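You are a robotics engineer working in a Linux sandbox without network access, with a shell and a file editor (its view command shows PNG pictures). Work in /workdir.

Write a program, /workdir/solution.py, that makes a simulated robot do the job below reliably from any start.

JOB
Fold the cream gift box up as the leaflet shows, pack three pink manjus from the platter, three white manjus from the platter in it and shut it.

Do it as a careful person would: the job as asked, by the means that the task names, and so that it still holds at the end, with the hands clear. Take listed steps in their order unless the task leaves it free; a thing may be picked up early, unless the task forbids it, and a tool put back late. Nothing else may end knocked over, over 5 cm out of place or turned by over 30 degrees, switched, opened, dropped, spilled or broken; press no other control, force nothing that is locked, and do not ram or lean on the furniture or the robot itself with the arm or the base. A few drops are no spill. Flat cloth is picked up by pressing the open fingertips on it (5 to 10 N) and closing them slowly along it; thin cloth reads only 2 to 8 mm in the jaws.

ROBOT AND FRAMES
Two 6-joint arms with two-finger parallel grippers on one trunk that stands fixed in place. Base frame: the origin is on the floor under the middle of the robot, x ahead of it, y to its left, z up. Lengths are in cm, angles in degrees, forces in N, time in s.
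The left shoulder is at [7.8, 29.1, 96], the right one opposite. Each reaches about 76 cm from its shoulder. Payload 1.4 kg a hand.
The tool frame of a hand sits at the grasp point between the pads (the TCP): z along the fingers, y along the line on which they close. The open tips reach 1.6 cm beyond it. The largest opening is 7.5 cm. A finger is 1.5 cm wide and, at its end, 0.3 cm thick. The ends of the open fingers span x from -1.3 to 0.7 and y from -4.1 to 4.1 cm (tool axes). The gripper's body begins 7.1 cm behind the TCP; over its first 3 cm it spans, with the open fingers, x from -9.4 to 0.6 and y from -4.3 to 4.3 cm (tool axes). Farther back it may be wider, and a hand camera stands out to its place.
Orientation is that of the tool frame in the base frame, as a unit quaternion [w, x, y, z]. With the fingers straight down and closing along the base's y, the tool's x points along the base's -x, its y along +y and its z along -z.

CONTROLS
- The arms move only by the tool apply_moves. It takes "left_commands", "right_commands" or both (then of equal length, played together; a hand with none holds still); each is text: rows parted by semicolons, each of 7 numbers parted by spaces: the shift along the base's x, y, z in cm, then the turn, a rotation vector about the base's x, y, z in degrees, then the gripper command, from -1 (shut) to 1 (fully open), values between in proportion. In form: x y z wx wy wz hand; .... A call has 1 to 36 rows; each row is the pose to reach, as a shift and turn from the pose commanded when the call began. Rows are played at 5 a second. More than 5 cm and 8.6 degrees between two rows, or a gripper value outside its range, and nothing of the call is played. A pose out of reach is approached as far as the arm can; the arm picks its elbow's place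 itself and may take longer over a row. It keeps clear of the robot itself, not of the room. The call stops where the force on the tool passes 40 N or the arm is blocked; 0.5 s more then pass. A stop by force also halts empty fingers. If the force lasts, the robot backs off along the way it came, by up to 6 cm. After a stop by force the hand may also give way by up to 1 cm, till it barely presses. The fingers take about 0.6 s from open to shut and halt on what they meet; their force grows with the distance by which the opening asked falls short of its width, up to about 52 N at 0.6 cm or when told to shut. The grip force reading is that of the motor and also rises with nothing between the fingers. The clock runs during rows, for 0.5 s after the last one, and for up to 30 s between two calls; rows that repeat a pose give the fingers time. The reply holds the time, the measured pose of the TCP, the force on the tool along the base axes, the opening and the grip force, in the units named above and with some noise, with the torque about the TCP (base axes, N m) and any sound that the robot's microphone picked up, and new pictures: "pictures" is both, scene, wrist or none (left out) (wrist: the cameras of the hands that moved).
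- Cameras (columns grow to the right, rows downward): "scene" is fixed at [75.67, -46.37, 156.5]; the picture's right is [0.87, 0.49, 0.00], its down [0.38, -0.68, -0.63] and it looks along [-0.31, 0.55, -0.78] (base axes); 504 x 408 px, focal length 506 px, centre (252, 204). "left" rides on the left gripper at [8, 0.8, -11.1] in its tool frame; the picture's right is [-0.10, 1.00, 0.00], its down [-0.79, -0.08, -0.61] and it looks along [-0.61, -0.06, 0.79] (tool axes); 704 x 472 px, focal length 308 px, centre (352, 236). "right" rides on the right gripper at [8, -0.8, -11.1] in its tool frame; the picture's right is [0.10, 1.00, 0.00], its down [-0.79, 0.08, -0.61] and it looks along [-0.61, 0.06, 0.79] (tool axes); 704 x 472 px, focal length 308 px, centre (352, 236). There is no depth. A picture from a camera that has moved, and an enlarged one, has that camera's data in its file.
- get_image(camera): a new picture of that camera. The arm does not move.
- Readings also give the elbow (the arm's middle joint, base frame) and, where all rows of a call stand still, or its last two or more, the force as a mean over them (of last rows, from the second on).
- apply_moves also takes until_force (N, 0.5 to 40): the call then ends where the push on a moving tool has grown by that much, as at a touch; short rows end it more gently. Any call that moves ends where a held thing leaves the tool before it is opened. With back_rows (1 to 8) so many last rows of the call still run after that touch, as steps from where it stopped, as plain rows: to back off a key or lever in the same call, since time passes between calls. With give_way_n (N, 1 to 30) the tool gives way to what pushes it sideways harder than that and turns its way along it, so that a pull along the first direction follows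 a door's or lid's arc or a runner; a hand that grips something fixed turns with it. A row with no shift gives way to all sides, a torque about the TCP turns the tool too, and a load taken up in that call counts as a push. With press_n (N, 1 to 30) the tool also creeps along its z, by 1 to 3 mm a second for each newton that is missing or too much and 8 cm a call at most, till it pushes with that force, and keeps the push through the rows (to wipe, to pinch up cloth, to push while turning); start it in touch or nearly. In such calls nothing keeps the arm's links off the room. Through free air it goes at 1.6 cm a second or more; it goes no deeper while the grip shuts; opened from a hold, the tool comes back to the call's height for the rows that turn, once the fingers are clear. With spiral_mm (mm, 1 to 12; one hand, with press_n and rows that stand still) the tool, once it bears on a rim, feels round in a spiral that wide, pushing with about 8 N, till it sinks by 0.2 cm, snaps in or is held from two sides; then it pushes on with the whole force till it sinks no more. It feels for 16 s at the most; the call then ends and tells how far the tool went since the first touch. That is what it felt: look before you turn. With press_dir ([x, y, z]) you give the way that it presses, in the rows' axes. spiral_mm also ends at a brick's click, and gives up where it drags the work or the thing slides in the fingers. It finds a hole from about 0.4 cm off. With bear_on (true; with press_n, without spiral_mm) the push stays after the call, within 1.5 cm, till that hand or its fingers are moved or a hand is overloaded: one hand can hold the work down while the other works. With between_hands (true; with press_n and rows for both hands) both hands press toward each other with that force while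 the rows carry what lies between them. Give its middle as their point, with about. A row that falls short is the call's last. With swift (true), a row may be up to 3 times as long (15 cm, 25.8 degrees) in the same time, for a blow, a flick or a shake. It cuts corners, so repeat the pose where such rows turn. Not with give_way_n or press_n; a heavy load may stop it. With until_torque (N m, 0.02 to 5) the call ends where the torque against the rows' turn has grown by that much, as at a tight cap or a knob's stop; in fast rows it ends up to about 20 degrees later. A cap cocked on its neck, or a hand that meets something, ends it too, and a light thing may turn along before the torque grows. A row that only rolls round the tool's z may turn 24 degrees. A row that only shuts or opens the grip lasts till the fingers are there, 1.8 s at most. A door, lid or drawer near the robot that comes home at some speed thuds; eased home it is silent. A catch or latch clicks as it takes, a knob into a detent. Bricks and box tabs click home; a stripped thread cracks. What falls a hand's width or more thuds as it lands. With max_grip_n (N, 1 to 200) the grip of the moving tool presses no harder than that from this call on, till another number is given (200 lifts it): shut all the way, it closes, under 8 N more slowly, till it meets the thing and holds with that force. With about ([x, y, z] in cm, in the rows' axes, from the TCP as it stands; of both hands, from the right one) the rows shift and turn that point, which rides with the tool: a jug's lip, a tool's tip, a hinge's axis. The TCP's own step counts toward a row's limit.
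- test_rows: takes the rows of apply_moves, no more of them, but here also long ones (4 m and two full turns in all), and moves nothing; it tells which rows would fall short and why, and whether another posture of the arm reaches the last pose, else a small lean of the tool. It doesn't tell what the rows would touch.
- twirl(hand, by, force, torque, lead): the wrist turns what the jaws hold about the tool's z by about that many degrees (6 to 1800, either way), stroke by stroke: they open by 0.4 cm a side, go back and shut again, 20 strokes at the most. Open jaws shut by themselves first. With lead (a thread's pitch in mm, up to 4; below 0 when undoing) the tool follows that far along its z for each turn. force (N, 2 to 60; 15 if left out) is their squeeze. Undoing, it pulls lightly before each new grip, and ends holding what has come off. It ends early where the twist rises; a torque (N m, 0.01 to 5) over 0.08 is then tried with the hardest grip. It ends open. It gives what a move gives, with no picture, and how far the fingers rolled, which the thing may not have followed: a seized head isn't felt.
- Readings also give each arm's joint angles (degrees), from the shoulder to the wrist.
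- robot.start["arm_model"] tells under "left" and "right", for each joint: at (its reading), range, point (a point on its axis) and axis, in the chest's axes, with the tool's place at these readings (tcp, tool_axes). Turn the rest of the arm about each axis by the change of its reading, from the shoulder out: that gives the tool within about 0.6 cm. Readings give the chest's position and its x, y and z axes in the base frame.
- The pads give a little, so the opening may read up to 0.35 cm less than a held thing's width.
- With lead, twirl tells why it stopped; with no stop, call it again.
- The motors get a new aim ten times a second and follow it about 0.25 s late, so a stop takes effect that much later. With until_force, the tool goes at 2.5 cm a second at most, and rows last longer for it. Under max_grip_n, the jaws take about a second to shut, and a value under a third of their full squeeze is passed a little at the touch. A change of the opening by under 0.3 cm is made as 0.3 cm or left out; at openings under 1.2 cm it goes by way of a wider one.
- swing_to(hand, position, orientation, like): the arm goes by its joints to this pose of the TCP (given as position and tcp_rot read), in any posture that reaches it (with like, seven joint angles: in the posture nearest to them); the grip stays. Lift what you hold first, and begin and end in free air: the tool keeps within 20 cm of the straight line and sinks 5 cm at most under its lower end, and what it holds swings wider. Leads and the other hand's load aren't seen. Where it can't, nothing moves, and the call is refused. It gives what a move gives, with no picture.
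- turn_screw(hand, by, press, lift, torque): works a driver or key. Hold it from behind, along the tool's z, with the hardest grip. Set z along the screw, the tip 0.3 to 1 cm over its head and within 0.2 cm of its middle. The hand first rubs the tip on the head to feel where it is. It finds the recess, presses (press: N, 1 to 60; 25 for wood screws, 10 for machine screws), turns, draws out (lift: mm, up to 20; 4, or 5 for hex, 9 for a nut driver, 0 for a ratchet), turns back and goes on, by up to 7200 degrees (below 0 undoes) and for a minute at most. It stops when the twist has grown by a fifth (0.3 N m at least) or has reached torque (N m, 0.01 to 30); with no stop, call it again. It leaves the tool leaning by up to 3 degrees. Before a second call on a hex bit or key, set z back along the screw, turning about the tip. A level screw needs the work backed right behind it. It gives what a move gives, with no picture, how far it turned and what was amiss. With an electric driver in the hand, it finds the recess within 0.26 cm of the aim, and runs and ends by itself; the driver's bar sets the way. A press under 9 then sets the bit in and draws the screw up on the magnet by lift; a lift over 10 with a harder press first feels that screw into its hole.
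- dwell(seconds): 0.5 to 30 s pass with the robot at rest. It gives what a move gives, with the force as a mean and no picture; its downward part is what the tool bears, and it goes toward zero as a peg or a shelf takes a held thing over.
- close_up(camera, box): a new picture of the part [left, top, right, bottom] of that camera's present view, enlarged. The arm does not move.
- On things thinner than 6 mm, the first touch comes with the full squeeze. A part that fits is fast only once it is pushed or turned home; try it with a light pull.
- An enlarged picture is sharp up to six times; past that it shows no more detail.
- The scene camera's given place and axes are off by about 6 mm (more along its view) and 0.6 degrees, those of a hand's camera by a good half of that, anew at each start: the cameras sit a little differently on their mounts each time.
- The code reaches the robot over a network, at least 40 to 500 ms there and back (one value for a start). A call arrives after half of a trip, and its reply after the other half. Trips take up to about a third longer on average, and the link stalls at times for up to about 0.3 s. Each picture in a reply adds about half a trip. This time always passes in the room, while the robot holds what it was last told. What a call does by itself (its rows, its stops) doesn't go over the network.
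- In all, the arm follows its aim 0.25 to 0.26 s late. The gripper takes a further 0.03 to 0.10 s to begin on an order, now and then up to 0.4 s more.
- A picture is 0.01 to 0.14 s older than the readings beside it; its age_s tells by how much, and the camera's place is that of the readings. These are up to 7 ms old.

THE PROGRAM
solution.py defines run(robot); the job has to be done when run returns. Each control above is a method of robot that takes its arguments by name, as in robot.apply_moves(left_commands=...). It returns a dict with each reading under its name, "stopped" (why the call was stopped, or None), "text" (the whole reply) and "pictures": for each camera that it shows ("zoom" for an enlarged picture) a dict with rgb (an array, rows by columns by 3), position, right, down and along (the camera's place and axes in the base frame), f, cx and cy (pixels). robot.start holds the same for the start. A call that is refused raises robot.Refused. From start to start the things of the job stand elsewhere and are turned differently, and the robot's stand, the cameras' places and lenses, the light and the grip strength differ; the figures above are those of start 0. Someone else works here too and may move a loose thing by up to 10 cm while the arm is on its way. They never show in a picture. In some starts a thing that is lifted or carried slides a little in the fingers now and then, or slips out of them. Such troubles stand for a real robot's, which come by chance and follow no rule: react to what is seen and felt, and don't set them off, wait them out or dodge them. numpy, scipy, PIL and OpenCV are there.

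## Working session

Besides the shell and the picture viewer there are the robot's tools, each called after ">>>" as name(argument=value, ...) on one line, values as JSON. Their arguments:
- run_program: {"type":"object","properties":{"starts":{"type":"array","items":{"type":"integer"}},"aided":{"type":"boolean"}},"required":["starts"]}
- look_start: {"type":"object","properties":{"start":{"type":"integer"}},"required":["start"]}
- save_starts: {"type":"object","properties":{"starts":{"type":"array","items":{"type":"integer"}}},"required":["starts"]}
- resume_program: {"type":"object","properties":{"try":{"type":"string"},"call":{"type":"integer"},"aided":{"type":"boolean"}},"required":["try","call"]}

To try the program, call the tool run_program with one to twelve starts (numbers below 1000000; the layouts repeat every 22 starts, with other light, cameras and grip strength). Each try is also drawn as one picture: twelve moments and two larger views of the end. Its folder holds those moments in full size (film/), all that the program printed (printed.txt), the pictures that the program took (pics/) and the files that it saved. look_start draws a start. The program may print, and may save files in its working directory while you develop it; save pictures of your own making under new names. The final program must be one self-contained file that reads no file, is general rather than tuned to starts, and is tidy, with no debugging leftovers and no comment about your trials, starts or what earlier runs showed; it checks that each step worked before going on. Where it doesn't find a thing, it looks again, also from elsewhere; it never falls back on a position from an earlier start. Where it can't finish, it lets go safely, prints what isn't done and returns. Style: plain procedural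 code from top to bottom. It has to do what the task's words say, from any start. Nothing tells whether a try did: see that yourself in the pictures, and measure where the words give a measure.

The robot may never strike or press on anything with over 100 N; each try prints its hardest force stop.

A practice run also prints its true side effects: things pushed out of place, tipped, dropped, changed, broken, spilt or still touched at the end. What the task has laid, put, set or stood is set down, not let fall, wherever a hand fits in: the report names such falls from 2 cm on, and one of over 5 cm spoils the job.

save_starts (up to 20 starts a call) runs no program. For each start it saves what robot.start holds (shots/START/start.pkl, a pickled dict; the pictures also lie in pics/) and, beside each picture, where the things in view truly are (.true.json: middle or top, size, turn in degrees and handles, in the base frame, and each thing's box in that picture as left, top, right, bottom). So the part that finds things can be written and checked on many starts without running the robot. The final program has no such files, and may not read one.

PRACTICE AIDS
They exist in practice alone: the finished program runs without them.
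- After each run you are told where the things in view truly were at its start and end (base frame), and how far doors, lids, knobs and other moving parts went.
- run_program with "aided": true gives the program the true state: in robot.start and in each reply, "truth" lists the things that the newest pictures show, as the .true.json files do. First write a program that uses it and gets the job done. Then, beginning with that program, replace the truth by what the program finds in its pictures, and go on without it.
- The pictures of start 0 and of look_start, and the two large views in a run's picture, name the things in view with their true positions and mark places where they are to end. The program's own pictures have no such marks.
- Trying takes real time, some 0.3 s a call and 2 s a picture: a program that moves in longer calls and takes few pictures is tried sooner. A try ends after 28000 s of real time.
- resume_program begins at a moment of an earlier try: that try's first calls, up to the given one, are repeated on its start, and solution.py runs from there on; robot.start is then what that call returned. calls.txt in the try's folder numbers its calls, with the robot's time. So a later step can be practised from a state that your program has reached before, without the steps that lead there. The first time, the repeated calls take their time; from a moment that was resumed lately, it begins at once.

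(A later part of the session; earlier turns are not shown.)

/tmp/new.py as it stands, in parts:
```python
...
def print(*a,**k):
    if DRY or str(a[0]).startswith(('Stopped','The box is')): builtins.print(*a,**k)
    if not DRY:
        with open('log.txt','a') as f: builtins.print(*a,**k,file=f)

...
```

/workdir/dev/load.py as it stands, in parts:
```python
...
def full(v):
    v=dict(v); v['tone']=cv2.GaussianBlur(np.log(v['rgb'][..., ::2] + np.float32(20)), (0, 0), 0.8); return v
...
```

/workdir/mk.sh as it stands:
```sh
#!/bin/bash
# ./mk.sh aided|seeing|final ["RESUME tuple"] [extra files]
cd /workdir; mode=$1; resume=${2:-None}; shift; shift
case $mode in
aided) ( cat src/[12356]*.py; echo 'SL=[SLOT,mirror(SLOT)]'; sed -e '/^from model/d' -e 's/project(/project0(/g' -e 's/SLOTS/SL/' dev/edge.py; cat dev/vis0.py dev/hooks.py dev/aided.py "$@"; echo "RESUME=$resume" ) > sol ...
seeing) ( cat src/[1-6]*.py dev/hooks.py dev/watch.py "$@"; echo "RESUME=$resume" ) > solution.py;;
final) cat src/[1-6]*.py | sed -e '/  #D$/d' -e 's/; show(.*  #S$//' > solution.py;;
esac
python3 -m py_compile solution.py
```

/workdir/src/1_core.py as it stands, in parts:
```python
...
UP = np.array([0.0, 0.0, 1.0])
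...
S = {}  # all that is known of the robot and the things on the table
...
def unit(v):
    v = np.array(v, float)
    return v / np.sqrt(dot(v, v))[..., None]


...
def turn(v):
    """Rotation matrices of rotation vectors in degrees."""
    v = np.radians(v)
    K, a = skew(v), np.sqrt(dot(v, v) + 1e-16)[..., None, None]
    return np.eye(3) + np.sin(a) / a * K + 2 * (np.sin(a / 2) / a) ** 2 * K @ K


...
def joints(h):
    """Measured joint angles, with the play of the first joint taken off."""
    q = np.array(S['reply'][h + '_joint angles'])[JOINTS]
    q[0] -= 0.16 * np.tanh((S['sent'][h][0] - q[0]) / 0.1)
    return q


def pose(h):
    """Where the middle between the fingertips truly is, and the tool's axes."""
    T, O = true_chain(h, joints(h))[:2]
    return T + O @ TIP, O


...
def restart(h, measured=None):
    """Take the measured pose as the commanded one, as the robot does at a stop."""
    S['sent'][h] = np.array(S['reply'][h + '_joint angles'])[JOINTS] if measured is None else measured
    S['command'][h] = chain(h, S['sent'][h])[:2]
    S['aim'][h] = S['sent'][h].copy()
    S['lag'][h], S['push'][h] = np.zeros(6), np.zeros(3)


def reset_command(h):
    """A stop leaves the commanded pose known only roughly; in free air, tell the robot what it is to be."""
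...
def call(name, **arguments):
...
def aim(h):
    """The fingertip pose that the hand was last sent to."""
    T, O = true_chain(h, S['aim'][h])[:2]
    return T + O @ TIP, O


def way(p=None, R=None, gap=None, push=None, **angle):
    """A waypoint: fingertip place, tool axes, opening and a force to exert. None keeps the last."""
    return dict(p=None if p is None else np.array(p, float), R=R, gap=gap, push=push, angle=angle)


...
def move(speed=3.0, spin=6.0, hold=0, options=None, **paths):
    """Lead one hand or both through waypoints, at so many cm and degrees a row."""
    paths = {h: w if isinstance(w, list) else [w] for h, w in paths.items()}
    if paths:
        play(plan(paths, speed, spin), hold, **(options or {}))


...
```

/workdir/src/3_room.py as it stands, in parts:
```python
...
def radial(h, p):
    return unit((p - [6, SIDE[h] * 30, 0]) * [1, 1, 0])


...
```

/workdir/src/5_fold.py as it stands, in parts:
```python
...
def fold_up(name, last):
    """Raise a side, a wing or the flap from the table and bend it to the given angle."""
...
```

View /workdir/runs/099_start31/film.png

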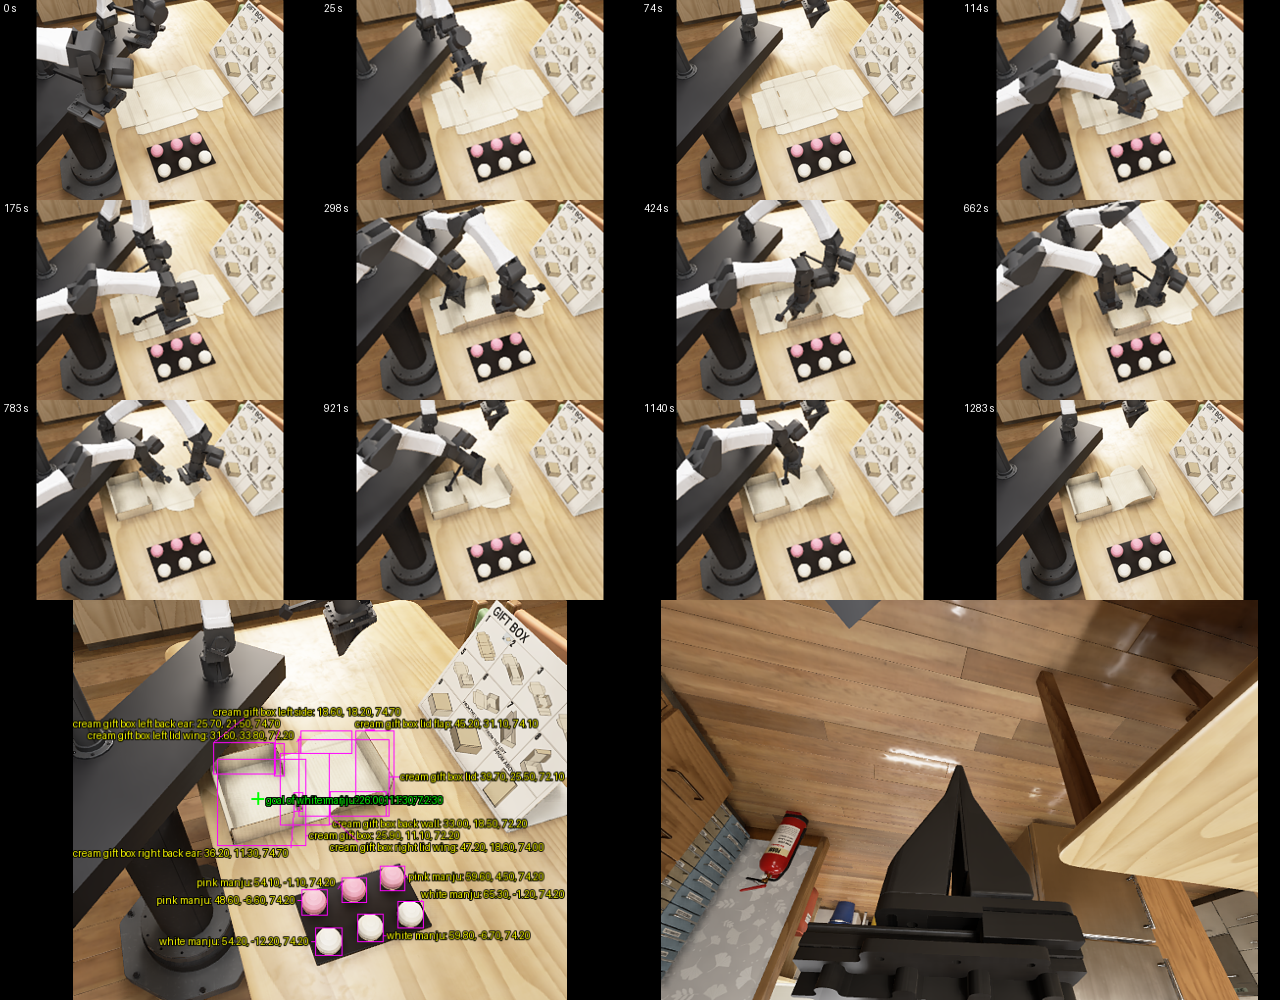

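```bash
cd /workdir; python3 - <<'E'
import glob,re,collections
c=collections.Counter()
for f in sorted(glob.glob('runs/0[89]*/log.txt')):
    step=None; tag=''
    for l in open(f):
        if l.startswith(' > '): step=' '.join(l.split()[1:4]); full=l.strip(); tag=''
        m=re.match(r'\[\d+\] (\w+)',l)
        if m: tag=m.group(1)
        if l.startswith('   #') and 'blocked' in l:
            suf=re.search(r'blocked( \([^)]*\))?',l).group(1) or ''
            hand=re.search(r'\((\w+) hand',l).group(1)
            c[(step,tag,hand,suf)]+=1
            if step and 'roll' not in step and '099_start31' not in f: print(f[5:-8],l.split()[1],l.split()[5],hand,suf[:12],'|',tag,'|',full[:110])
for k,v in sorted(c.items(),key=str): print(v,k)
E
```

```text
080_start18 322 15 right  |  | > fold the tuck flap l c2.0 lf6.4 p[-6. 29. 3.] z[0.2 -0.1] r c2.6 rbe1.1 p[-3. 19. 0.] z[-0.2 0.7] ap1.2
080_start20 356 12 right  (hand on so |  | > fold the right wing l c0.0 lf3.1 p[12. 19. 3.] z[-0.1 0. ] r c2.3 robot0.5 p[-4. 20. 0.] z[0.2 0.7] ap0.2
080_start20 374 15 right  (hand on so |  | > fold the right wing l c0.0 lf3.2 p[12. 19. 3.] z[-0.1 0. ] r c2.5 robot0.0 p[-4. 19. 0.] z[-0. 0.7] ap-0.0
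080_start20 397 15 right  (hand on so |  | > fold the right wing l c0.5 lf3.2 p[12. 19. 3.] z[-0.1 0. ] r c2.7 robot0.3 p[-4. 19. 0.] z[0.2 0.7] ap0.2
080_start20 414 13 right  (hand on so |  | > fold the right wing l c0.5 lf3.2 p[12. 19. 3.] z[-0.1 0. ] r c2.3 robot-0.3 p[-7. 17. 0.] z[-0.2 0.5] ap-0.3
080_start20 441 15 right  (hand on so |  | > fold the right wing l c0.6 lf3.2 p[12. 19. 3.] z[-0.1 -0. ] r c2.4 robot0.2 p[-5. 19. 0.] z[0.2 0.7] ap0.1
080_start7 314 14 right  (hand on so |  | > fold the right wing l c0.0 lf3.2 p[12. 19. 3.] z[-0.1 0. ] r c2.3 robot0.4 p[-4. 20. 0.] z[0.2 0.7] ap-0.0
080_start7 328 15 right  (hand on so |  | > fold the right wing l c0.2 lf3.2 p[12. 19. 3.] z[-0.1 0. ] r c2.4 robot0.2 p[-5. 20. 0.] z[0.2 0.7] ap-0.2
080_start7 355 15 right  (hand on so |  | > fold the right wing l c0.4 lf3.2 p[12. 19. 3.] z[-0.1 -0. ] r c2.4 robot-0.1 p[-5. 20. 0.] z[0.2 0.7] ap0.3
080_start7 372 15 right  (hand on so |  | > fold the right wing l c0.9 lf3.2 p[12. 19. 3.] z[-0.1 -0. ] r c2.2 robot0.8 p[-7. 15. 0.] z[-0.2 0.7] ap0.5
080_start7 395 15 right  (hand on so |  | > fold the right wing l c0.3 lf3.2 p[12. 19. 3.] z[-0.1 0. ] r c2.7 robot-0.1 p[-4. 17. 0.] z[-0. 0.7] ap0.2
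082_start29 369 16 right  (hand on so |  | > fold the right wing l c0.1 lf3.3 p[12. 19. 3.] z[-0.1 -0. ] r c2.3 robot1.2 p[-7. 18. 0.] z[-0.3 0.7] ap0.7
082_start31 265 14 right  (hand on so |  | > fold the tuck flap l c0.0 lf7.0 p[0. 29. 3.] z[-0. -0.1] r c0.7 lbe1.2 p[-3. 18. 0.] z[-0.1 0.4] ap1.2
082_start31 279 16 right  (hand on so |  | > fold the tuck flap l c0.1 lf7.0 p[3. 29. 3.] z[-0. -0.1] r c1.1 lbe1.2 p[0. 18. 0.] z[-0.1 0.4] ap1.0
082_start31 302 16 right  (hand on so |  | > fold the tuck flap l c1.0 lf7.0 p[6. 29. 3.] z[0.1 -0.1] r c0.8 rbe1.8 p[3. 17. 0.] z[-0.1 0.4] ap0.8
082_start31 316 16 right  (hand on so |  | > fold the tuck flap l c0.6 lf7.0 p[3. 29. 3.] z[0. -0.1] r c1.0 lbe1.2 p[0. 17. 0.] z[-0.1 0.4] ap0.6
082_start31 319 5 right  (hand on so |  | > fold the tuck flap l c0.6 lf7.0 p[3. 29. 3.] z[0. -0.1] r c1.0 lbe1.2 p[0. 17. 0.] z[-0.1 0.4] ap0.6
082_start31 331 16 right  (hand on so |  | > fold the tuck flap l c0.2 lf7.0 p[3. 29. 3.] z[-0. -0.1] r c1.3 lbe1.2 p[-0. 17. 0.] z[-0.1 0.4] ap1.3
082_start31 334 5 right  (hand on so |  | > fold the tuck flap l c0.2 lf7.0 p[3. 29. 3.] z[-0. -0.1] r c1.3 lbe1.2 p[-0. 17. 0.] z[-0.1 0.4] ap1.3
082_start32 440 6 left  | grip | > pack l c0.5 rs0.7 p[26. 14. 7.] z[0.6 0.2] l c0.7 iw0.3 p[6. -3. 7.] z[0.6 -0.3]
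082_start32 472 24 left  | grip | > pack l c0.9 rs0.9 p[27. 14. 7.] z[0.7 0.2] l c1.1 manjus0.2 p[6. -3. 7.] z[0.2 -0.7]
082_start32 474 1 left  | grip | > pack l c0.9 rs0.9 p[27. 14. 7.] z[0.7 0.2] l c1.1 manjus0.2 p[6. -3. 7.] z[0.2 -0.7]
082_start32 475 1 left  | grip | > pack l c0.9 rs0.9 p[27. 14. 7.] z[0.7 0.2] l c1.1 manjus0.2 p[6. -3. 7.] z[0.2 -0.7]
082_start32 479 8 left  | grip | > pack l c0.9 rs0.9 p[27. 14. 7.] z[0.7 0.2] l c1.1 manjus0.2 p[6. -3. 7.] z[0.2 -0.7]
083_start31 265 3 right  (hand on so |  | > fold the tuck flap l c0.0 lf7.0 p[0. 29. 3.] z[-0. -0.1] r c0.7 lbe1.2 p[-3. 18. 0.] z[-0.1 0.4] ap1.2
083_start31 271 10 right  (hand on so |  | > fold the tuck flap l c0.0 lf7.0 p[0. 29. 3.] z[-0. -0.1] r c0.7 lbe1.2 p[-3. 18. 0.] z[-0.1 0.4] ap1.2
083_start31 277 10 right  (hand on so |  | > fold the tuck flap l c0.0 lf7.0 p[0. 29. 3.] z[-0. -0.1] r c0.7 lbe1.2 p[-3. 18. 0.] z[-0.1 0.4] ap1.2
084_start31 261 16 left  (arm near t |  | > fold the tuck flap l c0.0 lf7.0 p[0. 29. 3.] z[-0. -0.1] r c0.7 lbe1.2 p[-3. 18. 0.] z[-0.1 0.4] ap1.2
085_start31 266 7 right  (hand on so |  | > fold the tuck flap l c0.0 lf7.0 p[0. 29. 3.] z[-0. -0.1] r c0.7 lbe1.2 p[-3. 18. 0.] z[-0.1 0.4] ap1.2
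085_start31 273 7 right  (hand on so |  | > fold the tuck flap l c0.0 lf7.0 p[0. 29. 3.] z[-0. -0.1] r c0.7 lbe1.2 p[-3. 18. 0.] z[-0.1 0.4] ap1.2
085_start31 291 8 right  (hand on so |  | > fold the tuck flap l c0.1 lf7.0 p[3. 29. 3.] z[-0. -0.1] r c1.1 lbe1.2 p[-0. 18. 0.] z[-0.1 0.4] ap1.0
085_start31 298 8 right  (hand on so |  | > fold the tuck flap l c0.1 lf7.0 p[3. 29. 3.] z[-0. -0.1] r c1.1 lbe1.2 p[-0. 18. 0.] z[-0.1 0.4] ap1.0
085_start31 303 4 right  (hand on so |  | > fold the tuck flap l c0.1 lf7.0 p[3. 29. 3.] z[-0. -0.1] r c1.1 lbe1.2 p[-0. 18. 0.] z[-0.1 0.4] ap1.0
085_start31 304 1 right  |  | > fold the tuck flap l c0.1 lf7.0 p[3. 29. 3.] z[-0. -0.1] r c1.1 lbe1.2 p[-0. 18. 0.] z[-0.1 0.4] ap1.0
085_start31 306 1 right  (hand on so |  | > fold the tuck flap l c0.1 lf7.0 p[3. 29. 3.] z[-0. -0.1] r c1.1 lbe1.2 p[-0. 18. 0.] z[-0.1 0.4] ap1.0
085_start31 319 8 right  (hand on so |  | > fold the tuck flap l c0.2 lf7.0 p[6. 29. 3.] z[-0. -0.1] r c2.2 rs1.4 p[3. 18. 0.] z[-0.1 0.7] ap1.3
085_start31 326 8 right  (hand on so |  | > fold the tuck flap l c0.2 lf7.0 p[6. 29. 3.] z[-0. -0.1] r c2.2 rs1.4 p[3. 18. 0.] z[-0.1 0.7] ap1.3
085_start31 341 3 right  |  | > fold the tuck flap l c0.2 lf7.0 p[6. 29. 3.] z[-0. -0.1] r c2.2 rs1.4 p[3. 18. 0.] z[-0.1 0.7] ap1.3
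085_start31 355 8 right  (hand on so |  | > fold the tuck flap l c0.6 lf7.0 p[3. 29. 3.] z[0. -0.1] r c1.6 lbe1.2 p[-0. 18. 0.] z[-0.1 0.4] ap0.7
085_start31 362 8 right  (hand on so |  | > fold the tuck flap l c0.6 lf7.0 p[3. 29. 3.] z[0. -0.1] r c1.6 lbe1.2 p[-0. 18. 0.] z[-0.1 0.4] ap0.7
085_start31 368 4 right  (hand on so |  | > fold the tuck flap l c0.6 lf7.0 p[3. 29. 3.] z[0. -0.1] r c1.6 lbe1.2 p[-0. 18. 0.] z[-0.1 0.4] ap0.7
085_start31 369 1 right  (hand on so |  | > fold the tuck flap l c0.6 lf7.0 p[3. 29. 3.] z[0. -0.1] r c1.6 lbe1.2 p[-0. 18. 0.] z[-0.1 0.4] ap0.7
085_start31 370 1 right  (hand on so |  | > fold the tuck flap l c0.6 lf7.0 p[3. 29. 3.] z[0. -0.1] r c1.6 lbe1.2 p[-0. 18. 0.] z[-0.1 0.4] ap0.7
085_start31 384 8 right  (hand on so |  | > fold the tuck flap l c0.4 lf7.0 p[3. 29. 3.] z[-0. -0.1] r c0.9 lbe1.2 p[0. 18. 0.] z[-0.1 0.4] ap0.5
085_start31 391 8 right  (hand on so |  | > fold the tuck flap l c0.4 lf7.0 p[3. 29. 3.] z[-0. -0.1] r c0.9 lbe1.2 p[0. 18. 0.] z[-0.1 0.4] ap0.5
086_start31 264 25 right  (hand on so |  | > fold the tuck flap l c0.0 lf7.0 p[0. 29. 3.] z[-0. -0.1] r c0.7 lbe1.2 p[-3. 18. 0.] z[-0.1 0.4] ap1.2
086_start31 279 2 right  (hand on so | other | > fold the tuck flap l c0.0 lf7.0 p[0. 29. 3.] z[-0. -0.1] r c0.7 lbe1.2 p[-3. 18. 0.] z[-0.1 0.4] ap1.2
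086_start31 285 10 right  (hand on so | calls | > fold the tuck flap l c0.0 lf7.0 p[0. 29. 3.] z[-0. -0.1] r c0.7 lbe1.2 p[-3. 18. 0.] z[-0.1 0.4] ap1.2
091_start31 266 20 right  (hand on so |  | > fold the tuck flap l c0.0 lf7.0 p[3. 29. 3.] z[0. -0.1] r c0.7 lbe1.2 p[-0. 17. 0.] z[-0.1 0.4] ap1.1
091_start31 286 17 right  (hand on so |  | > fold the tuck flap l c0.1 lf7.0 p[6. 29. 3.] z[-0. -0.1] r c1.4 robot1.3 p[6. 19. 0.] z[0.2 0.5] ap-0.2
091_start31 322 15 right  (hand on so |  | > fold the right wing l c0.0 lf3.5 p[12. 19. 3.] z[-0.1 -0. ] r c2.5 robot0.3 p[-4. 19. 0.] z[-0. 0.7] ap0.7
091_start31 342 17 right  (hand on so |  | > fold the right wing l c0.5 lf3.5 p[12. 19. 3.] z[-0.1 -0. ] r c2.5 robot0.5 p[-7. 19. 0.] z[-0.2 0.7] ap0.1
091_start31 371 16 right  (hand on so |  | > fold the right wing l c0.7 lf3.5 p[12. 19. 3.] z[-0.1 -0. ] r c2.5 robot0.6 p[-2. 17. 0.] z[-0. 0.7] ap0.3
091_start31 390 18 right  (hand on so |  | > fold the right wing l c0.4 lf3.5 p[12. 19. 3.] z[-0.1 -0. ] r c2.7 robot0.7 p[-7. 19. 0.] z[-0.2 0.7] ap-0.1
091_start31 419 17 right  (hand on so |  | > fold the right wing l c0.1 lf3.5 p[12. 19. 3.] z[-0.1 -0. ] r c2.4 robot0.4 p[-2. 17. 0.] z[0.2 0.7] ap1.2
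097_start49 286 36 right  (hand on so |  | > fold the right wing l c0.4 lf3.4 p[12. 19. 3.] z[-0.1 0. ] r c2.4 robot1.2 p[-7. 17. 0.] z[-0.3 0.7] ap1.1
097_start54 422 4 left  | grip | > pack l c0.5 rs0.6 p[26. 14. 7.] z[0.6 0.2] l c0.9 manjus0.3 p[6. -3. 7.] z[0.4 -0.5] l c3.3 manjus3.5 p[26. 
097_start54 442 26 left  | grip | > pack l c0.6 rs1.5 p[28. 14. 7.] z[0.7 0.2] l c0.9 manjus0.3 p[6. -3. 7.] z[0.4 -0.5] l c3.6 rlw3.0 p[28. 14.
23 ('fold the right', '', 'right', ' (hand on something outside)')
1 ('fold the right', '', 'right', ' (hand on the other arm)')
1 ('fold the tuck', '', 'left', " (arm near the robot's body)")
28 ('fold the tuck', '', 'right', ' (hand on something outside)')
3 ('fold the tuck', '', 'right', '')
1 ('fold the tuck', 'calls', 'right', ' (hand on something outside)')
1 ('fold the tuck', 'other', 'right', ' (hand on something outside)')
1 ('fold the tuck', 'over', 'right', ' (hand on something outside)')
1 ('fold the tuck', 'up', 'right', ' (hand on something outside)')
2 ('pack l c0.5', 'grip', 'left', '')
1 ('pack l c0.6', 'grip', 'left', '')
4 ('pack l c0.9', 'grip', 'left', '')
4 ('roll the front', 'down', 'right', '')
3 ('roll the front', 'loose', 'right', ' (hand on something outside)')
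74 ('roll the front', 'tipped', 'right', '')
4 (None, '', 'right', ' (hand on something outside)')
```

```bash
cd /workdir; python3 - <<'E'
from PIL import Image
ims=[Image.open('runs/099_start31/film/'+n) for n in ('08_783s.png','09_921s.png','10_1140s.png')]
print(ims[0].size)
W,H=ims[0].size
out=Image.new('RGB',(3*600,640))
for i,im in enumerate(ims):
    s=W/504
    out.paste(im.crop((int(20*s),int(0*s),int(320*s),int(320*s))).resize((600,640),Image.LANCZOS),(600*i,0))
out.save('view/h31.png')
E
awk '$2>915 && $2<930' runs/099_start31/calls.txt; awk '$2>1134 && $2<1150' runs/099_start31/calls.txt
```

```text
(640, 400)
328 916.1 s apply_moves
329 917.0 s swing_to
330 918.8 s apply_moves
331 921.1 s apply_moves
332 929.0 s apply_moves
418 1140.5 s apply_moves
419 1141.4 s apply_moves
420 1141.6 s close_up
421 1142.8 s apply_moves
422 1145.1 s apply_moves
423 1148.8 s apply_moves
```

View /workdir/view/h31.png

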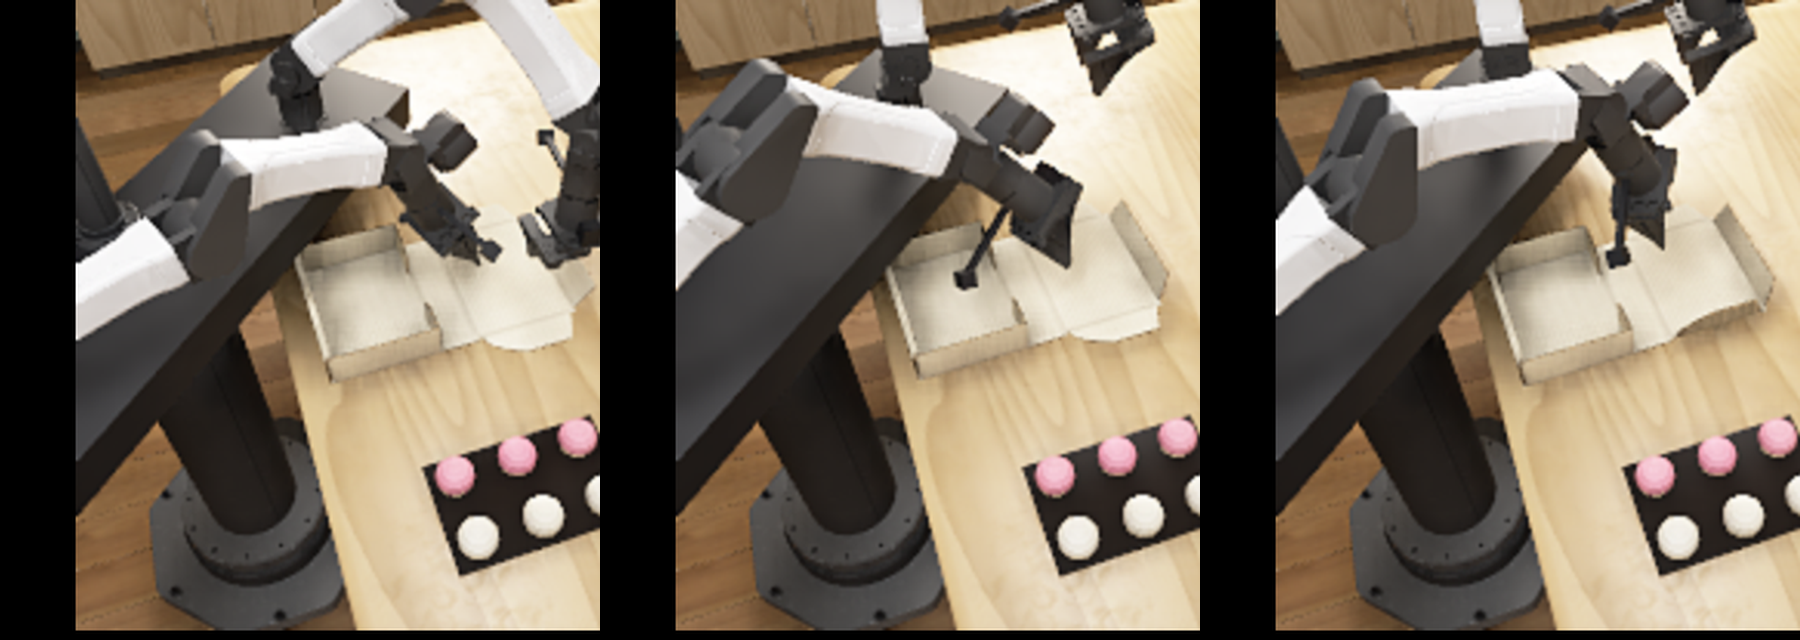

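```bash
cd /workdir
cat > dev/x_block.py <<'E'
def xblock():
    global work
    class Done(BaseException): pass
    def probe(a,b,path,*x,**k):
        h=b['hand']; w=b['path'][0]; d=unit(w['push']); wk=a['hand']; p0,R0=aim(wk)
        print('holder',w['p'],w['R'].round(2).tolist(),w['push'])
        def test(tag,f):
            t=S['reply']['clock']
            try: f(); r='ok'
            except Trouble as e: r='STOP '+str(e)[22:50]
            print('T',tag,r,'dt',round(S['reply']['clock']-t,1),'F',S['reply'][h+'_contact_force'],'off',(pose(h)[0]-w['p']).round(1),'lag',(S['sent'][h]-joints(h)).round(0))
            try:
                move(**{h:way(w['p'],w['R'],push=np.zeros(3))})
                move(**{h:way(w['p']+2*UP)})
                reset_command(h)
                move(**{wk:way(p0,R0,6.5,np.zeros(3))})
                move(speed=0.7,**{h:[way(w['p']+0.4*UP),way(w['p'],push=3*d)]})
            except Trouble as e: print('  relax',e)
        P=lambda f:way(push=f*d)
        test('alone6',lambda:move(**{h:P(6)}))
        test('alone12',lambda:move(**{h:P(12)}))
        test('alone19',lambda:move(**{h:P(19)}))
        test('both19 still',lambda:move(**{h:P(19),wk:way()}))
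        test('both19 moving',lambda:move(**{h:P(19),wk:way(p0+8*UP)}))
        test('both19 then moving',lambda:move(speed=1,**{h:[P(19),way()],wk:[way(),way(p0+6*UP)]}))
        test('both19 hold5',lambda:move(hold=5,**{h:P(19),wk:way()}))
        test('both swift',lambda:move(options=dict(swift=True),**{h:P(19),wk:way()}))
        test('both giveway',lambda:move(options=dict(give_way_n=30),**{h:P(19),wk:way()}))
        test('both until',lambda:move(options=dict(until_force=40),**{h:P(19),wk:way()}))
        test('both ease2',lambda:move(**{h:[P(21),P(19)],wk:way()}))
        test('alone ease2',lambda:move(**{h:[P(21),P(19)]}))
        test('both roll',lambda:move(**{h:[P(19),way(R=w['R']@turn([0,0,5]))],wk:way()}))
        test('both wgrip',lambda:move(**{h:[P(19),way()],wk:[way(),way(gap=5.0)]}))
        def two():
            move(**{h:P(19),wk:way(p0+8*UP)})
            call('close_up',camera='scene',box=[100,60,300,220])
            call('get_image',camera='left')
            print('  first ok'); move(speed=1,**{wk:way(p0)})
            print('  second ok'); move(speed=1,**{wk:way(p0+3*UP),h:way()})
        test('seq',two)
        raise Done
    work=probe
    S['attempt']=0
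    try: fold_up('rlw',151)
    except Done: pass
E
ls runs/099_start31/state_3[67]*; ./mk.sh seeing "[('099_start31',376,[xblock])]" dev/x_block.py
```

```text
runs/099_start31/state_368.pkl
runs/099_start31/state_377.pkl
```

>>> resume_program(try="099_start31", call=376, aided=true)

```text
start 31: the program crashed; ended at 1033 s after 0 calls; force stops 0; side effects: none; picture: runs/100_start31/film.png
truly, at the start (base frame, cm): cream gift box middle [37.3, 16.7, 72.1], turned -44.0 degrees; pink manju middle [48.6, -6.6, 74.2], turned -45.0 degrees; cream gift box inside top [37.4, 16.8, 72.3], turned -44.0 degrees; pink manju middle [59.6, 4.5, 74.2], turned -45.0 degrees; pink manju middle [54.1, -1.1, 74.2], turned -45.0 degrees; white manju middle [59.8, -6.7, 74.2], turned -45.0 degrees; white manju middle [65.3, -1.2, 74.2], turned -45.0 degrees; white manju middle [54.2, -12.2, 74.2], turned -45.0 degrees; cream gift box left front ear middle [21.0, 18.1, 72.1], turned to -0.0 degrees (shut 90.0, open 0.0); cream gift box front wall middle [30.2, 9.3, 72.1], turned to -0.0 degrees (shut 90.0, open 0.0); cream gift box left side middle [28.1, 25.5, 72.1], turned to 0.0 degrees (shut 90.0, open 0.0); cream gift box wall top middle [28.2, 7.2, 72.1], turned to -0.0 degrees (shut 90.0, open 0.0); cream gift box inner wall middle [26.2, 5.2, 72.1], turned to -0.0 degrees (shut 90.0, open 0.0); cream gift box left back ear middle [35.2, 32.8, 72.1], turned to 0.0 degrees (shut 90.0, open 0.0); cream gift box back wall middle [44.4, 24.1, 72.1], turned to -0.0 degrees (shut 90.0, open 0.0); cream gift box right front ear middle [39.3, 0.5, 72.1], turned to -0.0 degrees (shut 90.0, open 0.0)
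truly, at the end (base frame, cm): cream gift box middle [25.9, 11.5, 72.2], turned -44.0 degrees; pink manju middle [48.6, -6.6, 74.2], turned -45.0 degrees; cream gift box inside top [26.0, 11.6, 72.3], turned -44.0 degrees; pink manju middle [59.6, 4.5, 74.2], turned -45.0 degrees; pink manju middle [54.1, -1.1, 74.2], turned -45.0 degrees; white manju middle [59.8, -6.7, 74.2], turned -45.0 degrees; white manju middle [65.3, -1.2, 74.2], turned -45.0 degrees; white manju middle [54.2, -12.2, 74.2], turned -45.0 degrees; cream gift box left lid wing middle [31.8, 34.1, 72.2], turned to 0.1 degrees (shut 90.0, open 0.0); cream gift box lid flap middle [45.4, 31.4, 74.1], turned to 68.4 degrees (shut 90.0, open 0.0); cream gift box left back ear middle [25.8, 21.8, 74.8], turned to 90.5 degrees (shut 90.0, open 0.0); cream gift box lid middle [39.9, 25.7, 72.1], turned to 0.2 degrees (shut 90.0, open 0.0); cream gift box left side middle [18.6, 18.6, 74.7], turned to 89.3 degrees (shut 90.0, open 0.0); cream gift box back wall middle [33.1, 18.8, 72.2], turned to -0.3 degrees (shut 90.0, open 0.0); cream gift box right lid wing middle [47.3, 18.8, 74.0], turned to 76.7 degrees (shut 90.0, open 0.0); cream gift box right back ear middle [36.2, 11.6, 74.7], turned to 90.8 degrees (shut 90.0, open 0.0)
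truly, parts that move: cream gift box left front ear turns from 90 (shut) to 0 (open) degrees: -0 at the start, -12.5 to 149.7 on the way, 89.6 at the end; cream gift box front wall turns from 90 (shut) to 0 (open) degrees: -0 at the start, -0 to 90.6 on the way, 89.4 at the end; cream gift box left side turns from 90 (shut) to 0 (open) degrees: 0 at the start, 0 to 140.6 on the way, 89.3 at the end; cream gift box wall top turns from 90 (shut) to 0 (open) degrees: -0 at the start, -0 to 91 on the way, 88.7 at the end; cream gift box inner wall turns from 90 (shut) to 0 (open) degrees: -0 at the start, -0 to 125 on the way, 90.5 at the end; cream gift box left back ear turns from 90 (shut) to 0 (open) degrees: 0 at the start, -12.5 to 153.4 on the way, 90.5 at the end; cream gift box back wall turns from 90 (shut) to 0 (open) degrees: -0 at the start, -1 to 0.3 on the way, -0.3 at the end; cream gift box right front ear turns from 90 (shut) to 0 (open) degrees: -0 at the start, -18 to 148.1 on the way, 89.6 at the end
Traceback (most recent call last):
  File "solution.py", line 2229, in run
    steps = resumed(robot, steps)  #D
  File "solution.py", line 2266, in resumed
    a,b,r,_=pickle.load(open(glob.glob('/workdir/runs/%s/'%run)[0]+'state_%d.pkl'%n,'rb'))
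                        ~~~~^^^^^^^^^^^^^^^^^^^^^^^^^^^^^^^^^^^^^^^^^^^^^^^^^^^^^^^^^^^^^
FileNotFoundError: [Errno 2] No such file or directory: '/workdir/runs/099_start31/state_376.pkl'
```

```bash
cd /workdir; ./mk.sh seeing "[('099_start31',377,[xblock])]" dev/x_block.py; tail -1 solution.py
```

```text
RESUME=[('099_start31',377,[xblock])]
```

>>> resume_program(try="099_start31", call=377, aided=true)

```text
start 31: the program crashed; ended at 1035 s after 0 calls; force stops 0; side effects: none; picture: runs/101_start31/film.png
truly, at the start (base frame, cm): cream gift box middle [37.3, 16.7, 72.1], turned -44.0 degrees; pink manju middle [48.6, -6.6, 74.2], turned -45.0 degrees; cream gift box inside top [37.4, 16.8, 72.3], turned -44.0 degrees; pink manju middle [59.6, 4.5, 74.2], turned -45.0 degrees; pink manju middle [54.1, -1.1, 74.2], turned -45.0 degrees; white manju middle [59.8, -6.7, 74.2], turned -45.0 degrees; white manju middle [65.3, -1.2, 74.2], turned -45.0 degrees; white manju middle [54.2, -12.2, 74.2], turned -45.0 degrees; cream gift box left front ear middle [21.0, 18.1, 72.1], turned to -0.0 degrees (shut 90.0, open 0.0); cream gift box front wall middle [30.2, 9.3, 72.1], turned to -0.0 degrees (shut 90.0, open 0.0); cream gift box left side middle [28.1, 25.5, 72.1], turned to 0.0 degrees (shut 90.0, open 0.0); cream gift box wall top middle [28.2, 7.2, 72.1], turned to -0.0 degrees (shut 90.0, open 0.0); cream gift box inner wall middle [26.2, 5.2, 72.1], turned to -0.0 degrees (shut 90.0, open 0.0); cream gift box left back ear middle [35.2, 32.8, 72.1], turned to 0.0 degrees (shut 90.0, open 0.0); cream gift box back wall middle [44.4, 24.1, 72.1], turned to -0.0 degrees (shut 90.0, open 0.0); cream gift box right front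 ear middle [39.3, 0.5, 72.1], turned to -0.0 degrees (shut 90.0, open 0.0)
truly, at the end (base frame, cm): cream gift box middle [25.9, 11.5, 72.2], turned -44.0 degrees; pink manju middle [48.6, -6.6, 74.2], turned -45.0 degrees; cream gift box inside top [26.0, 11.6, 72.3], turned -44.0 degrees; pink manju middle [59.6, 4.5, 74.2], turned -45.0 degrees; pink manju middle [54.1, -1.1, 74.2], turned -45.0 degrees; white manju middle [59.8, -6.7, 74.2], turned -45.0 degrees; white manju middle [65.3, -1.2, 74.2], turned -45.0 degrees; white manju middle [54.2, -12.2, 74.2], turned -45.0 degrees; cream gift box left lid wing middle [31.8, 34.1, 72.2], turned to 0.1 degrees (shut 90.0, open 0.0); cream gift box lid flap middle [45.4, 31.4, 74.1], turned to 68.4 degrees (shut 90.0, open 0.0); cream gift box left back ear middle [25.8, 21.8, 74.8], turned to 90.5 degrees (shut 90.0, open 0.0); cream gift box lid middle [39.9, 25.7, 72.1], turned to 0.2 degrees (shut 90.0, open 0.0); cream gift box left side middle [18.6, 18.6, 74.7], turned to 89.3 degrees (shut 90.0, open 0.0); cream gift box back wall middle [33.1, 18.8, 72.2], turned to -0.3 degrees (shut 90.0, open 0.0); cream gift box right lid wing middle [47.3, 18.8, 74.0], turned to 76.7 degrees (shut 90.0, open 0.0); cream gift box right back ear middle [36.2, 11.6, 74.7], turned to 90.8 degrees (shut 90.0, open 0.0)
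truly, parts that move: cream gift box left front ear turns from 90 (shut) to 0 (open) degrees: -0 at the start, -12.5 to 149.7 on the way, 89.6 at the end; cream gift box front wall turns from 90 (shut) to 0 (open) degrees: -0 at the start, -0 to 90.6 on the way, 89.4 at the end; cream gift box left side turns from 90 (shut) to 0 (open) degrees: 0 at the start, 0 to 140.6 on the way, 89.3 at the end; cream gift box wall top turns from 90 (shut) to 0 (open) degrees: -0 at the start, -0 to 91 on the way, 88.7 at the end; cream gift box inner wall turns from 90 (shut) to 0 (open) degrees: -0 at the start, -0 to 125 on the way, 90.5 at the end; cream gift box left back ear turns from 90 (shut) to 0 (open) degrees: 0 at the start, -12.5 to 153.4 on the way, 90.5 at the end; cream gift box back wall turns from 90 (shut) to 0 (open) degrees: -0 at the start, -1 to 0.3 on the way, -0.3 at the end; cream gift box right front ear turns from 90 (shut) to 0 (open) degrees: -0 at the start, -18 to 148.1 on the way, 89.6 at the end
Traceback (most recent call last):
  File "solution.py", line 2230, in run
    for i, (_, step) in enumerate(steps):
           ^^^^^^^^^
TypeError: cannot unpack non-iterable function object
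```

```bash
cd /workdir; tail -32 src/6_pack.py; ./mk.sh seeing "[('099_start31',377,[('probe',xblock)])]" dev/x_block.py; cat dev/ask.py
```

```text
    bear_on_lid(h)


def shut_box():
    def tucked():
        return angle('bw') + angle('l') > 163

    persist('shut the lid', lambda: angle('bw') > 80 and angle('bw') + angle('l') > 174.5,
            lambda: press_lid() if tucked() else shut_lid(), ('bw', 'l', 'lf'), lambda: tucked() or bring(20, 32))


# ---------------------------------------------------------------- the job

def run(robot):
    steps = [('find the things and calibrate the arms', survey),
             ('fold the tray', fold_tray),
             ('fold the back wall, the wings and the flap', fold_lid),
             ('bring the manjus within reach', bring_food),
             ('pack the pink manjus', lambda: pack('pink')),
             ('pack the white manjus', lambda: pack('white')),
             ('leave the platter at its place', put_platter_back),
             ('shut the box', shut_box)]
    begin(robot)
    steps = resumed(robot, steps)  #D
    for i, (_, step) in enumerate(steps):
        try:
            step()
        except (Trouble, ArithmeticError, LookupError, ValueError) as trouble:
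            withdraw()
            print('Stopped: %s. Not done: %s.' % (trouble, '; '.join(what for what, _ in steps[i:])))
            return
    print('The box is folded, packed and shut.')
exec(open('/workdir/dev/t9.py').read())
from collections import Counter
import sys
D=load(sys.argv[1],int(sys.argv[2])); globals().update({k:v for k,v in G.items() if k[0]!='_' and k not in('S','D')})
print({k:round(float(v)) for k,v in S['angle'].items()}, S['box'][0]@BEARING, S['front'],S['back'],S['things']['platter'][0]@BEARING)
for h in HANDS: print(S['cal'][h][:6],S['cal'][h][12:18])
_r=G['ranked']
def rk(options,enough=1.5,keep=200):
    out=_r(options,enough,keep); c=Counter(); best={}
    for cost,h,path,touch in options[:900]:
        G['WHY'][0]=(0,'reach'); r,_=rate(h,path,touch); k=h[0]+':'+G['WHY'][0][1]; c[k]+=1; best[k]=max(best.get(k,-99),r)
    print('   why',len(out),'of',len(options),*[f'{k} n{n} {best[k]:.1f};' for k,n in c.most_common(8)])
    return out
G['ranked']=rk
class E(Exception): pass
def dbg(w,*os):
    o,B=S['box']; print(w,*[f"{a['hand'][0]} c{a['cost']:.1f} {a['why'][1]}{a['why'][0]:.1f} p{(B.T@(a['path'][0]['p']-o)).round(0)} z{(B.T@a['path'][0]['R'][:,2]).round(1)[:2]}" for a in os]); G['AB']=os; raise E
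G['debug']=dbg
for s in sys.argv[3:]:
    try: exec(s)
    except (E,Trouble) as e: print(e)
```

>>> resume_program(try="099_start31", call=377, aided=true)

```text
start 31: the program ran to its end; ended at 1164 s after 68 calls; force stops 0; side effects: none; picture: runs/102_start31/film.png
truly, at the start (base frame, cm): cream gift box middle [37.3, 16.7, 72.1], turned -44.0 degrees; pink manju middle [48.6, -6.6, 74.2], turned -45.0 degrees; cream gift box inside top [37.4, 16.8, 72.3], turned -44.0 degrees; pink manju middle [59.6, 4.5, 74.2], turned -45.0 degrees; pink manju middle [54.1, -1.1, 74.2], turned -45.0 degrees; white manju middle [59.8, -6.7, 74.2], turned -45.0 degrees; white manju middle [65.3, -1.2, 74.2], turned -45.0 degrees; white manju middle [54.2, -12.2, 74.2], turned -45.0 degrees; cream gift box left front ear middle [21.0, 18.1, 72.1], turned to -0.0 degrees (shut 90.0, open 0.0); cream gift box front wall middle [30.2, 9.3, 72.1], turned to -0.0 degrees (shut 90.0, open 0.0); cream gift box left side middle [28.1, 25.5, 72.1], turned to 0.0 degrees (shut 90.0, open 0.0); cream gift box wall top middle [28.2, 7.2, 72.1], turned to -0.0 degrees (shut 90.0, open 0.0); cream gift box inner wall middle [26.2, 5.2, 72.1], turned to -0.0 degrees (shut 90.0, open 0.0); cream gift box left back ear middle [35.2, 32.8, 72.1], turned to 0.0 degrees (shut 90.0, open 0.0); cream gift box back wall middle [44.4, 24.1, 72.1], turned to -0.0 degrees (shut 90.0, open 0.0); cream gift box right front ear middle [39.3, 0.5, 72.1], turned to -0.0 degrees (shut 90.0, open 0.0)
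truly, at the end (base frame, cm): cream gift box middle [26.8, 14.1, 72.2], turned -46.0 degrees; pink manju middle [48.6, -6.6, 74.2], turned -45.0 degrees; cream gift box inside top [26.9, 14.2, 72.3], turned -46.0 degrees; pink manju middle [59.6, 4.5, 74.2], turned -45.0 degrees; pink manju middle [54.1, -1.1, 74.2], turned -45.0 degrees; white manju middle [59.8, -6.7, 74.2], turned -45.0 degrees; white manju middle [65.3, -1.2, 74.2], turned -45.0 degrees; white manju middle [54.2, -12.2, 74.2], turned -45.0 degrees; cream gift box left back ear middle [26.8, 24.4, 74.7], turned to 90.4 degrees (shut 90.0, open 0.0); cream gift box back wall middle [34.1, 21.2, 72.2], turned to -0.0 degrees (shut 90.0, open 0.0); cream gift box lid middle [41.0, 28.0, 72.1], turned to 0.0 degrees (shut 90.0, open 0.0); cream gift box left lid wing middle [33.1, 36.6, 72.2], turned to 0.1 degrees (shut 90.0, open 0.0); cream gift box left side middle [19.6, 21.3, 74.7], turned to 89.3 degrees (shut 90.0, open 0.0); cream gift box right back ear middle [37.1, 14.0, 74.7], turned to 90.8 degrees (shut 90.0, open 0.0); cream gift box right lid wing middle [48.3, 21.0, 74.0], turned to 76.7 degrees (shut 90.0, open 0.0); cream gift box lid flap middle [46.6, 33.6, 74.1], turned to 68.4 degrees (shut 90.0, open 0.0)
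truly, parts that move: cream gift box left front ear turns from 90 (shut) to 0 (open) degrees: -0 at the start, -0 to -0 on the way, -0 at the end; cream gift box front wall turns from 90 (shut) to 0 (open) degrees: -0 at the start, -0 to -0 on the way, -0 at the end; cream gift box left side turns from 90 (shut) to 0 (open) degrees: 0 at the start, 0 to 89.3 on the way, 89.3 at the end; cream gift box wall top turns from 90 (shut) to 0 (open) degrees: -0 at the start, -0 to -0 on the way, -0 at the end; cream gift box inner wall turns from 90 (shut) to 0 (open) degrees: -0 at the start, -0 to -0 on the way, -0 at the end; cream gift box left back ear turns from 90 (shut) to 0 (open) degrees: 0 at the start, 0 to 90.5 on the way, 90.4 at the end; cream gift box back wall turns from 90 (shut) to 0 (open) degrees: -0 at the start, -0.3 to -0 on the way, -0 at the end; cream gift box right front ear turns from 90 (shut) to 0 (open) degrees: -0 at the start, -0 to -0 on the way, -0 at the end
The box is folded, packed and shut.
```

```bash
cd /workdir; d=$(ls -d runs/*_start31 | tail -1); echo $d; grep -v '   off \|   reset \|   joints\|^   #' $d/log.txt | cut -c1-200; ls $d/pics
```

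```text
runs/102_start31
 > fold the right wing l c0.0 lf4.2 p[10. 19. 6.] z[-0.1 0. ] r c1.2 robot2.2 p[-7. 15. 0.] z[-0.2 0.5] ap1.8
holder [31.06 27.75 72.3 ] [[-0.33, -0.92, 0.23], [-0.75, 0.4, 0.53], [-0.57, 0.0, -0.82]] [  1.01   2.32 -19.  ]
T alone6 ok dt 0.8 F [-0.5, 0.1, 8.8] off [-0.6 -0.2 -0.3] lag [ 0.  3.  1.  3.  0. -0.]
T alone12 ok dt 1.7 F [0.0, 0.5, 13.9] off [-1.1 -0.3 -0.7] lag [-0.  6.  3.  7.  1. -0.]
  relax the move ended early: stopped in row 1 (right hand): the arm was blocked; the commanded pose is now the measured one
T alone19 ok dt 2.7 F [-1.2, 0.7, 16.2] off [-1.9 -1.6 -0.8] lag [-1.  8.  4. 11.  1. -0.]
T both19 still STOP stopped in row 8 (right hand dt 2.8 F [-2.4, -4.9, 0.9] off [-0.3 -0.2 -0. ] lag [0. 0. 0. 0. 0. 0.]
T both19 moving STOP stopped in row 8 (right hand dt 2.8 F [-2.2, -4.4, 1.4] off [-0.2  0.   0.2] lag [0. 0. 0. 0. 0. 0.]
T both19 then moving STOP stopped in row 15 (right han dt 4.2 F [-3.0, -6.2, 1.5] off [-0.4 -0.4 -0.1] lag [0. 0. 0. 0. 0. 0.]
  relax the move ended early: stopped in row 1 (right hand): the arm was blocked; the commanded pose is now the measured one
T both19 hold5 ok dt 3.7 F [0.9, 2.2, 18.4] off [-1.5 -1.3 -1. ] lag [-1.  8.  4. 12.  1. -0.]
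  relax the move ended early: stopped in row 1 (right hand): the arm was blocked; the commanded pose is now the measured one
T both swift ok dt 2.9 F [0.8, 3.4, 16.9] off [-1.6 -2.  -0.8] lag [-0.  8.  3. 11.  1. -1.]
  relax the move ended early: stopped in row 1 (right hand): the arm was blocked; the commanded pose is now the measured one
T both giveway STOP stopped in row 10 (right han dt 3.2 F [-0.3, -2.3, 1.5] off [-1.1 -1.4 -0.1] lag [0. 0. 0. 0. 0. 0.]
T both until STOP stopped in row 8 (right hand dt 7.3 F [-2.0, -6.4, 1.1] off [-0.3 -0.1  0. ] lag [0. 0. 0. 0. 0. 0.]
  relax the move ended early: stopped in row 1 (right hand): the arm was blocked; the commanded pose is now the measured one
T both ease2 ok dt 3.2 F [-1.3, -0.5, 17.7] off [-1.6 -1.5 -0.8] lag [-0.  8.  5. 11.  1. -0.]
  relax the move ended early: stopped in row 1 (right hand): the arm was blocked; the commanded pose is now the measured one
T alone ease2 STOP stopped in row 12 (right han dt 3.6 F [-1.3, -4.1, 1.7] off [-0.8 -1.3 -0.1] lag [0. 0. 0. 0. 0. 0.]
  relax the move ended early: stopped in row 5 (right hand): the arm was blocked (hand on something outside); the commanded pose is now the measured one
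T both roll STOP stopped in row 11 (right han dt 3.3 F [-2.1, -4.7, 1.1] off [-0.1 -0.1 -0.1] lag [0. 0. 0. 0. 0. 0.]
  relax the move ended early: stopped in row 1 (right hand): the arm was blocked; the commanded pose is now the measured one
T both wgrip STOP stopped in row 11 (right han dt 3.6 F [-0.8, -4.0, 1.6] off [-0.8 -1.1 -0. ] lag [0. 0. 0. 0. 0. 0.]
  relax the move ended early: stopped in row 1 (right hand): the arm was blocked; the commanded pose is now the measured one
T seq STOP stopped in row 10 (right han dt 3.2 F [0.0, -3.1, 1.1] off [-1.  -1.3 -0.1] lag [0. 0. 0. 0. 0. 0.]
  relax the move ended early: stopped in row 1 (right hand): the arm was blocked; the commanded pose is now the measured one
The box is folded, packed and shut.
431_zoom.json
431_zoom.png
434_zoom.json
434_zoom.png
```

```bash
cd /workdir; cat > dev/x_block.py <<'E'
def xblock():
    global work
    class Done(BaseException): pass
    def probe(a,b,path,*x,**k):
        h=b['hand']; w=b['path'][0]; d=unit(w['push']); wk=a['hand']; p0,R0=aim(wk); r=radial(h,w['p'])
        def tr(f):
            try: f(); return 'ok'
            except Trouble as e:
                m=re.search(r'row (\d+) \((\w)',str(e)); return 'S'+(m.group(1)+m.group(2) if m else str(e)[:40])+'o'*('outside' in str(e))
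        def fresh():
            for _ in range(4):
                if tr(lambda:move(**{h:[way(w['p'],w['R'],push=np.zeros(3)),way(w['p']+2*UP)]}))=='ok': break
            S['unsure'].add(h); reset_command(h)
            move(speed=0.7,**{h:[way(w['p']+2*UP,w['R']),way(w['p']+0.4*UP),way(w['p'],push=3*d)],wk:way(p0,R0,6.5,np.zeros(3))})
        def test(tag,f,n=3):
            out=[]
            for i in range(n):
                tr(fresh)
                res=tr(f)
                if res=='ok':
                    res+='(F%.0f z%.1f r%.1f)'%(S['reply'][h+'_contact_force'][2],(pose(h)[0]-w['p'])[2],(pose(h)[0]-w['p'])@r)
                    r2=tr(lambda:move(speed=1,**{wk:way(p0+3*UP)})); res+='/'+r2
                    if r2=='ok' and 'press' not in tag: res+='/'+tr(lambda:move(speed=1,**{wk:way(p0),h:way()}))
                    if 'press' in tag:
                        call('dwell',seconds=2); res+=' F%.0f'%S['reply'][h+'_contact_force'][2]
                        restart(h); S['unsure'].add(h)
                        p,R=S['command'][h]
                        res+=' up:'+str(call('apply_moves',pictures='none',**{h+'_commands':'0 0 3 0 0 0 -1; 0 0 6 0 0 0 -1; 0 0 9 0 0 0 -1'})['stopped'])[:30]+' z%.1f'%(pose(h)[0]-w['p'])[2]
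                        restart(h); reset_command(h)
                out.append(res)
            print('T',tag,'|',' | '.join(out))
        P=lambda f,o=0:way(push=f*d+o*r)
        test('19',lambda:move(**{h:P(19),wk:way()}))
        test('25>19',lambda:move(**{h:[P(25),P(19)],wk:way()}))
        test('19 hold5',lambda:move(hold=5,**{h:P(19),wk:way()}))
        test('19 out4',lambda:move(**{h:P(19,4),wk:way()}))
        test('19 in3',lambda:move(**{h:P(19,-3),wk:way()}))
        test('27',lambda:move(**{h:P(27),wk:way()}))
        test('11',lambda:move(**{h:P(11),wk:way()}))
        test('19 swift',lambda:move(options=dict(swift=True),**{h:P(19),wk:way()}))
        test('press',lambda:move(hold=20,options=dict(press_n=17,press_dir=[0,0,-1],bear_on=True),**{h:way()}),2)
        raise Done
    work=probe
    S['attempt']=0
    try: fold_up('rlw',151)
    except Done: pass
E
./mk.sh seeing "[('099_start31',377,[('probe',xblock)])]" dev/x_block.py
```

```text
(no output)
```

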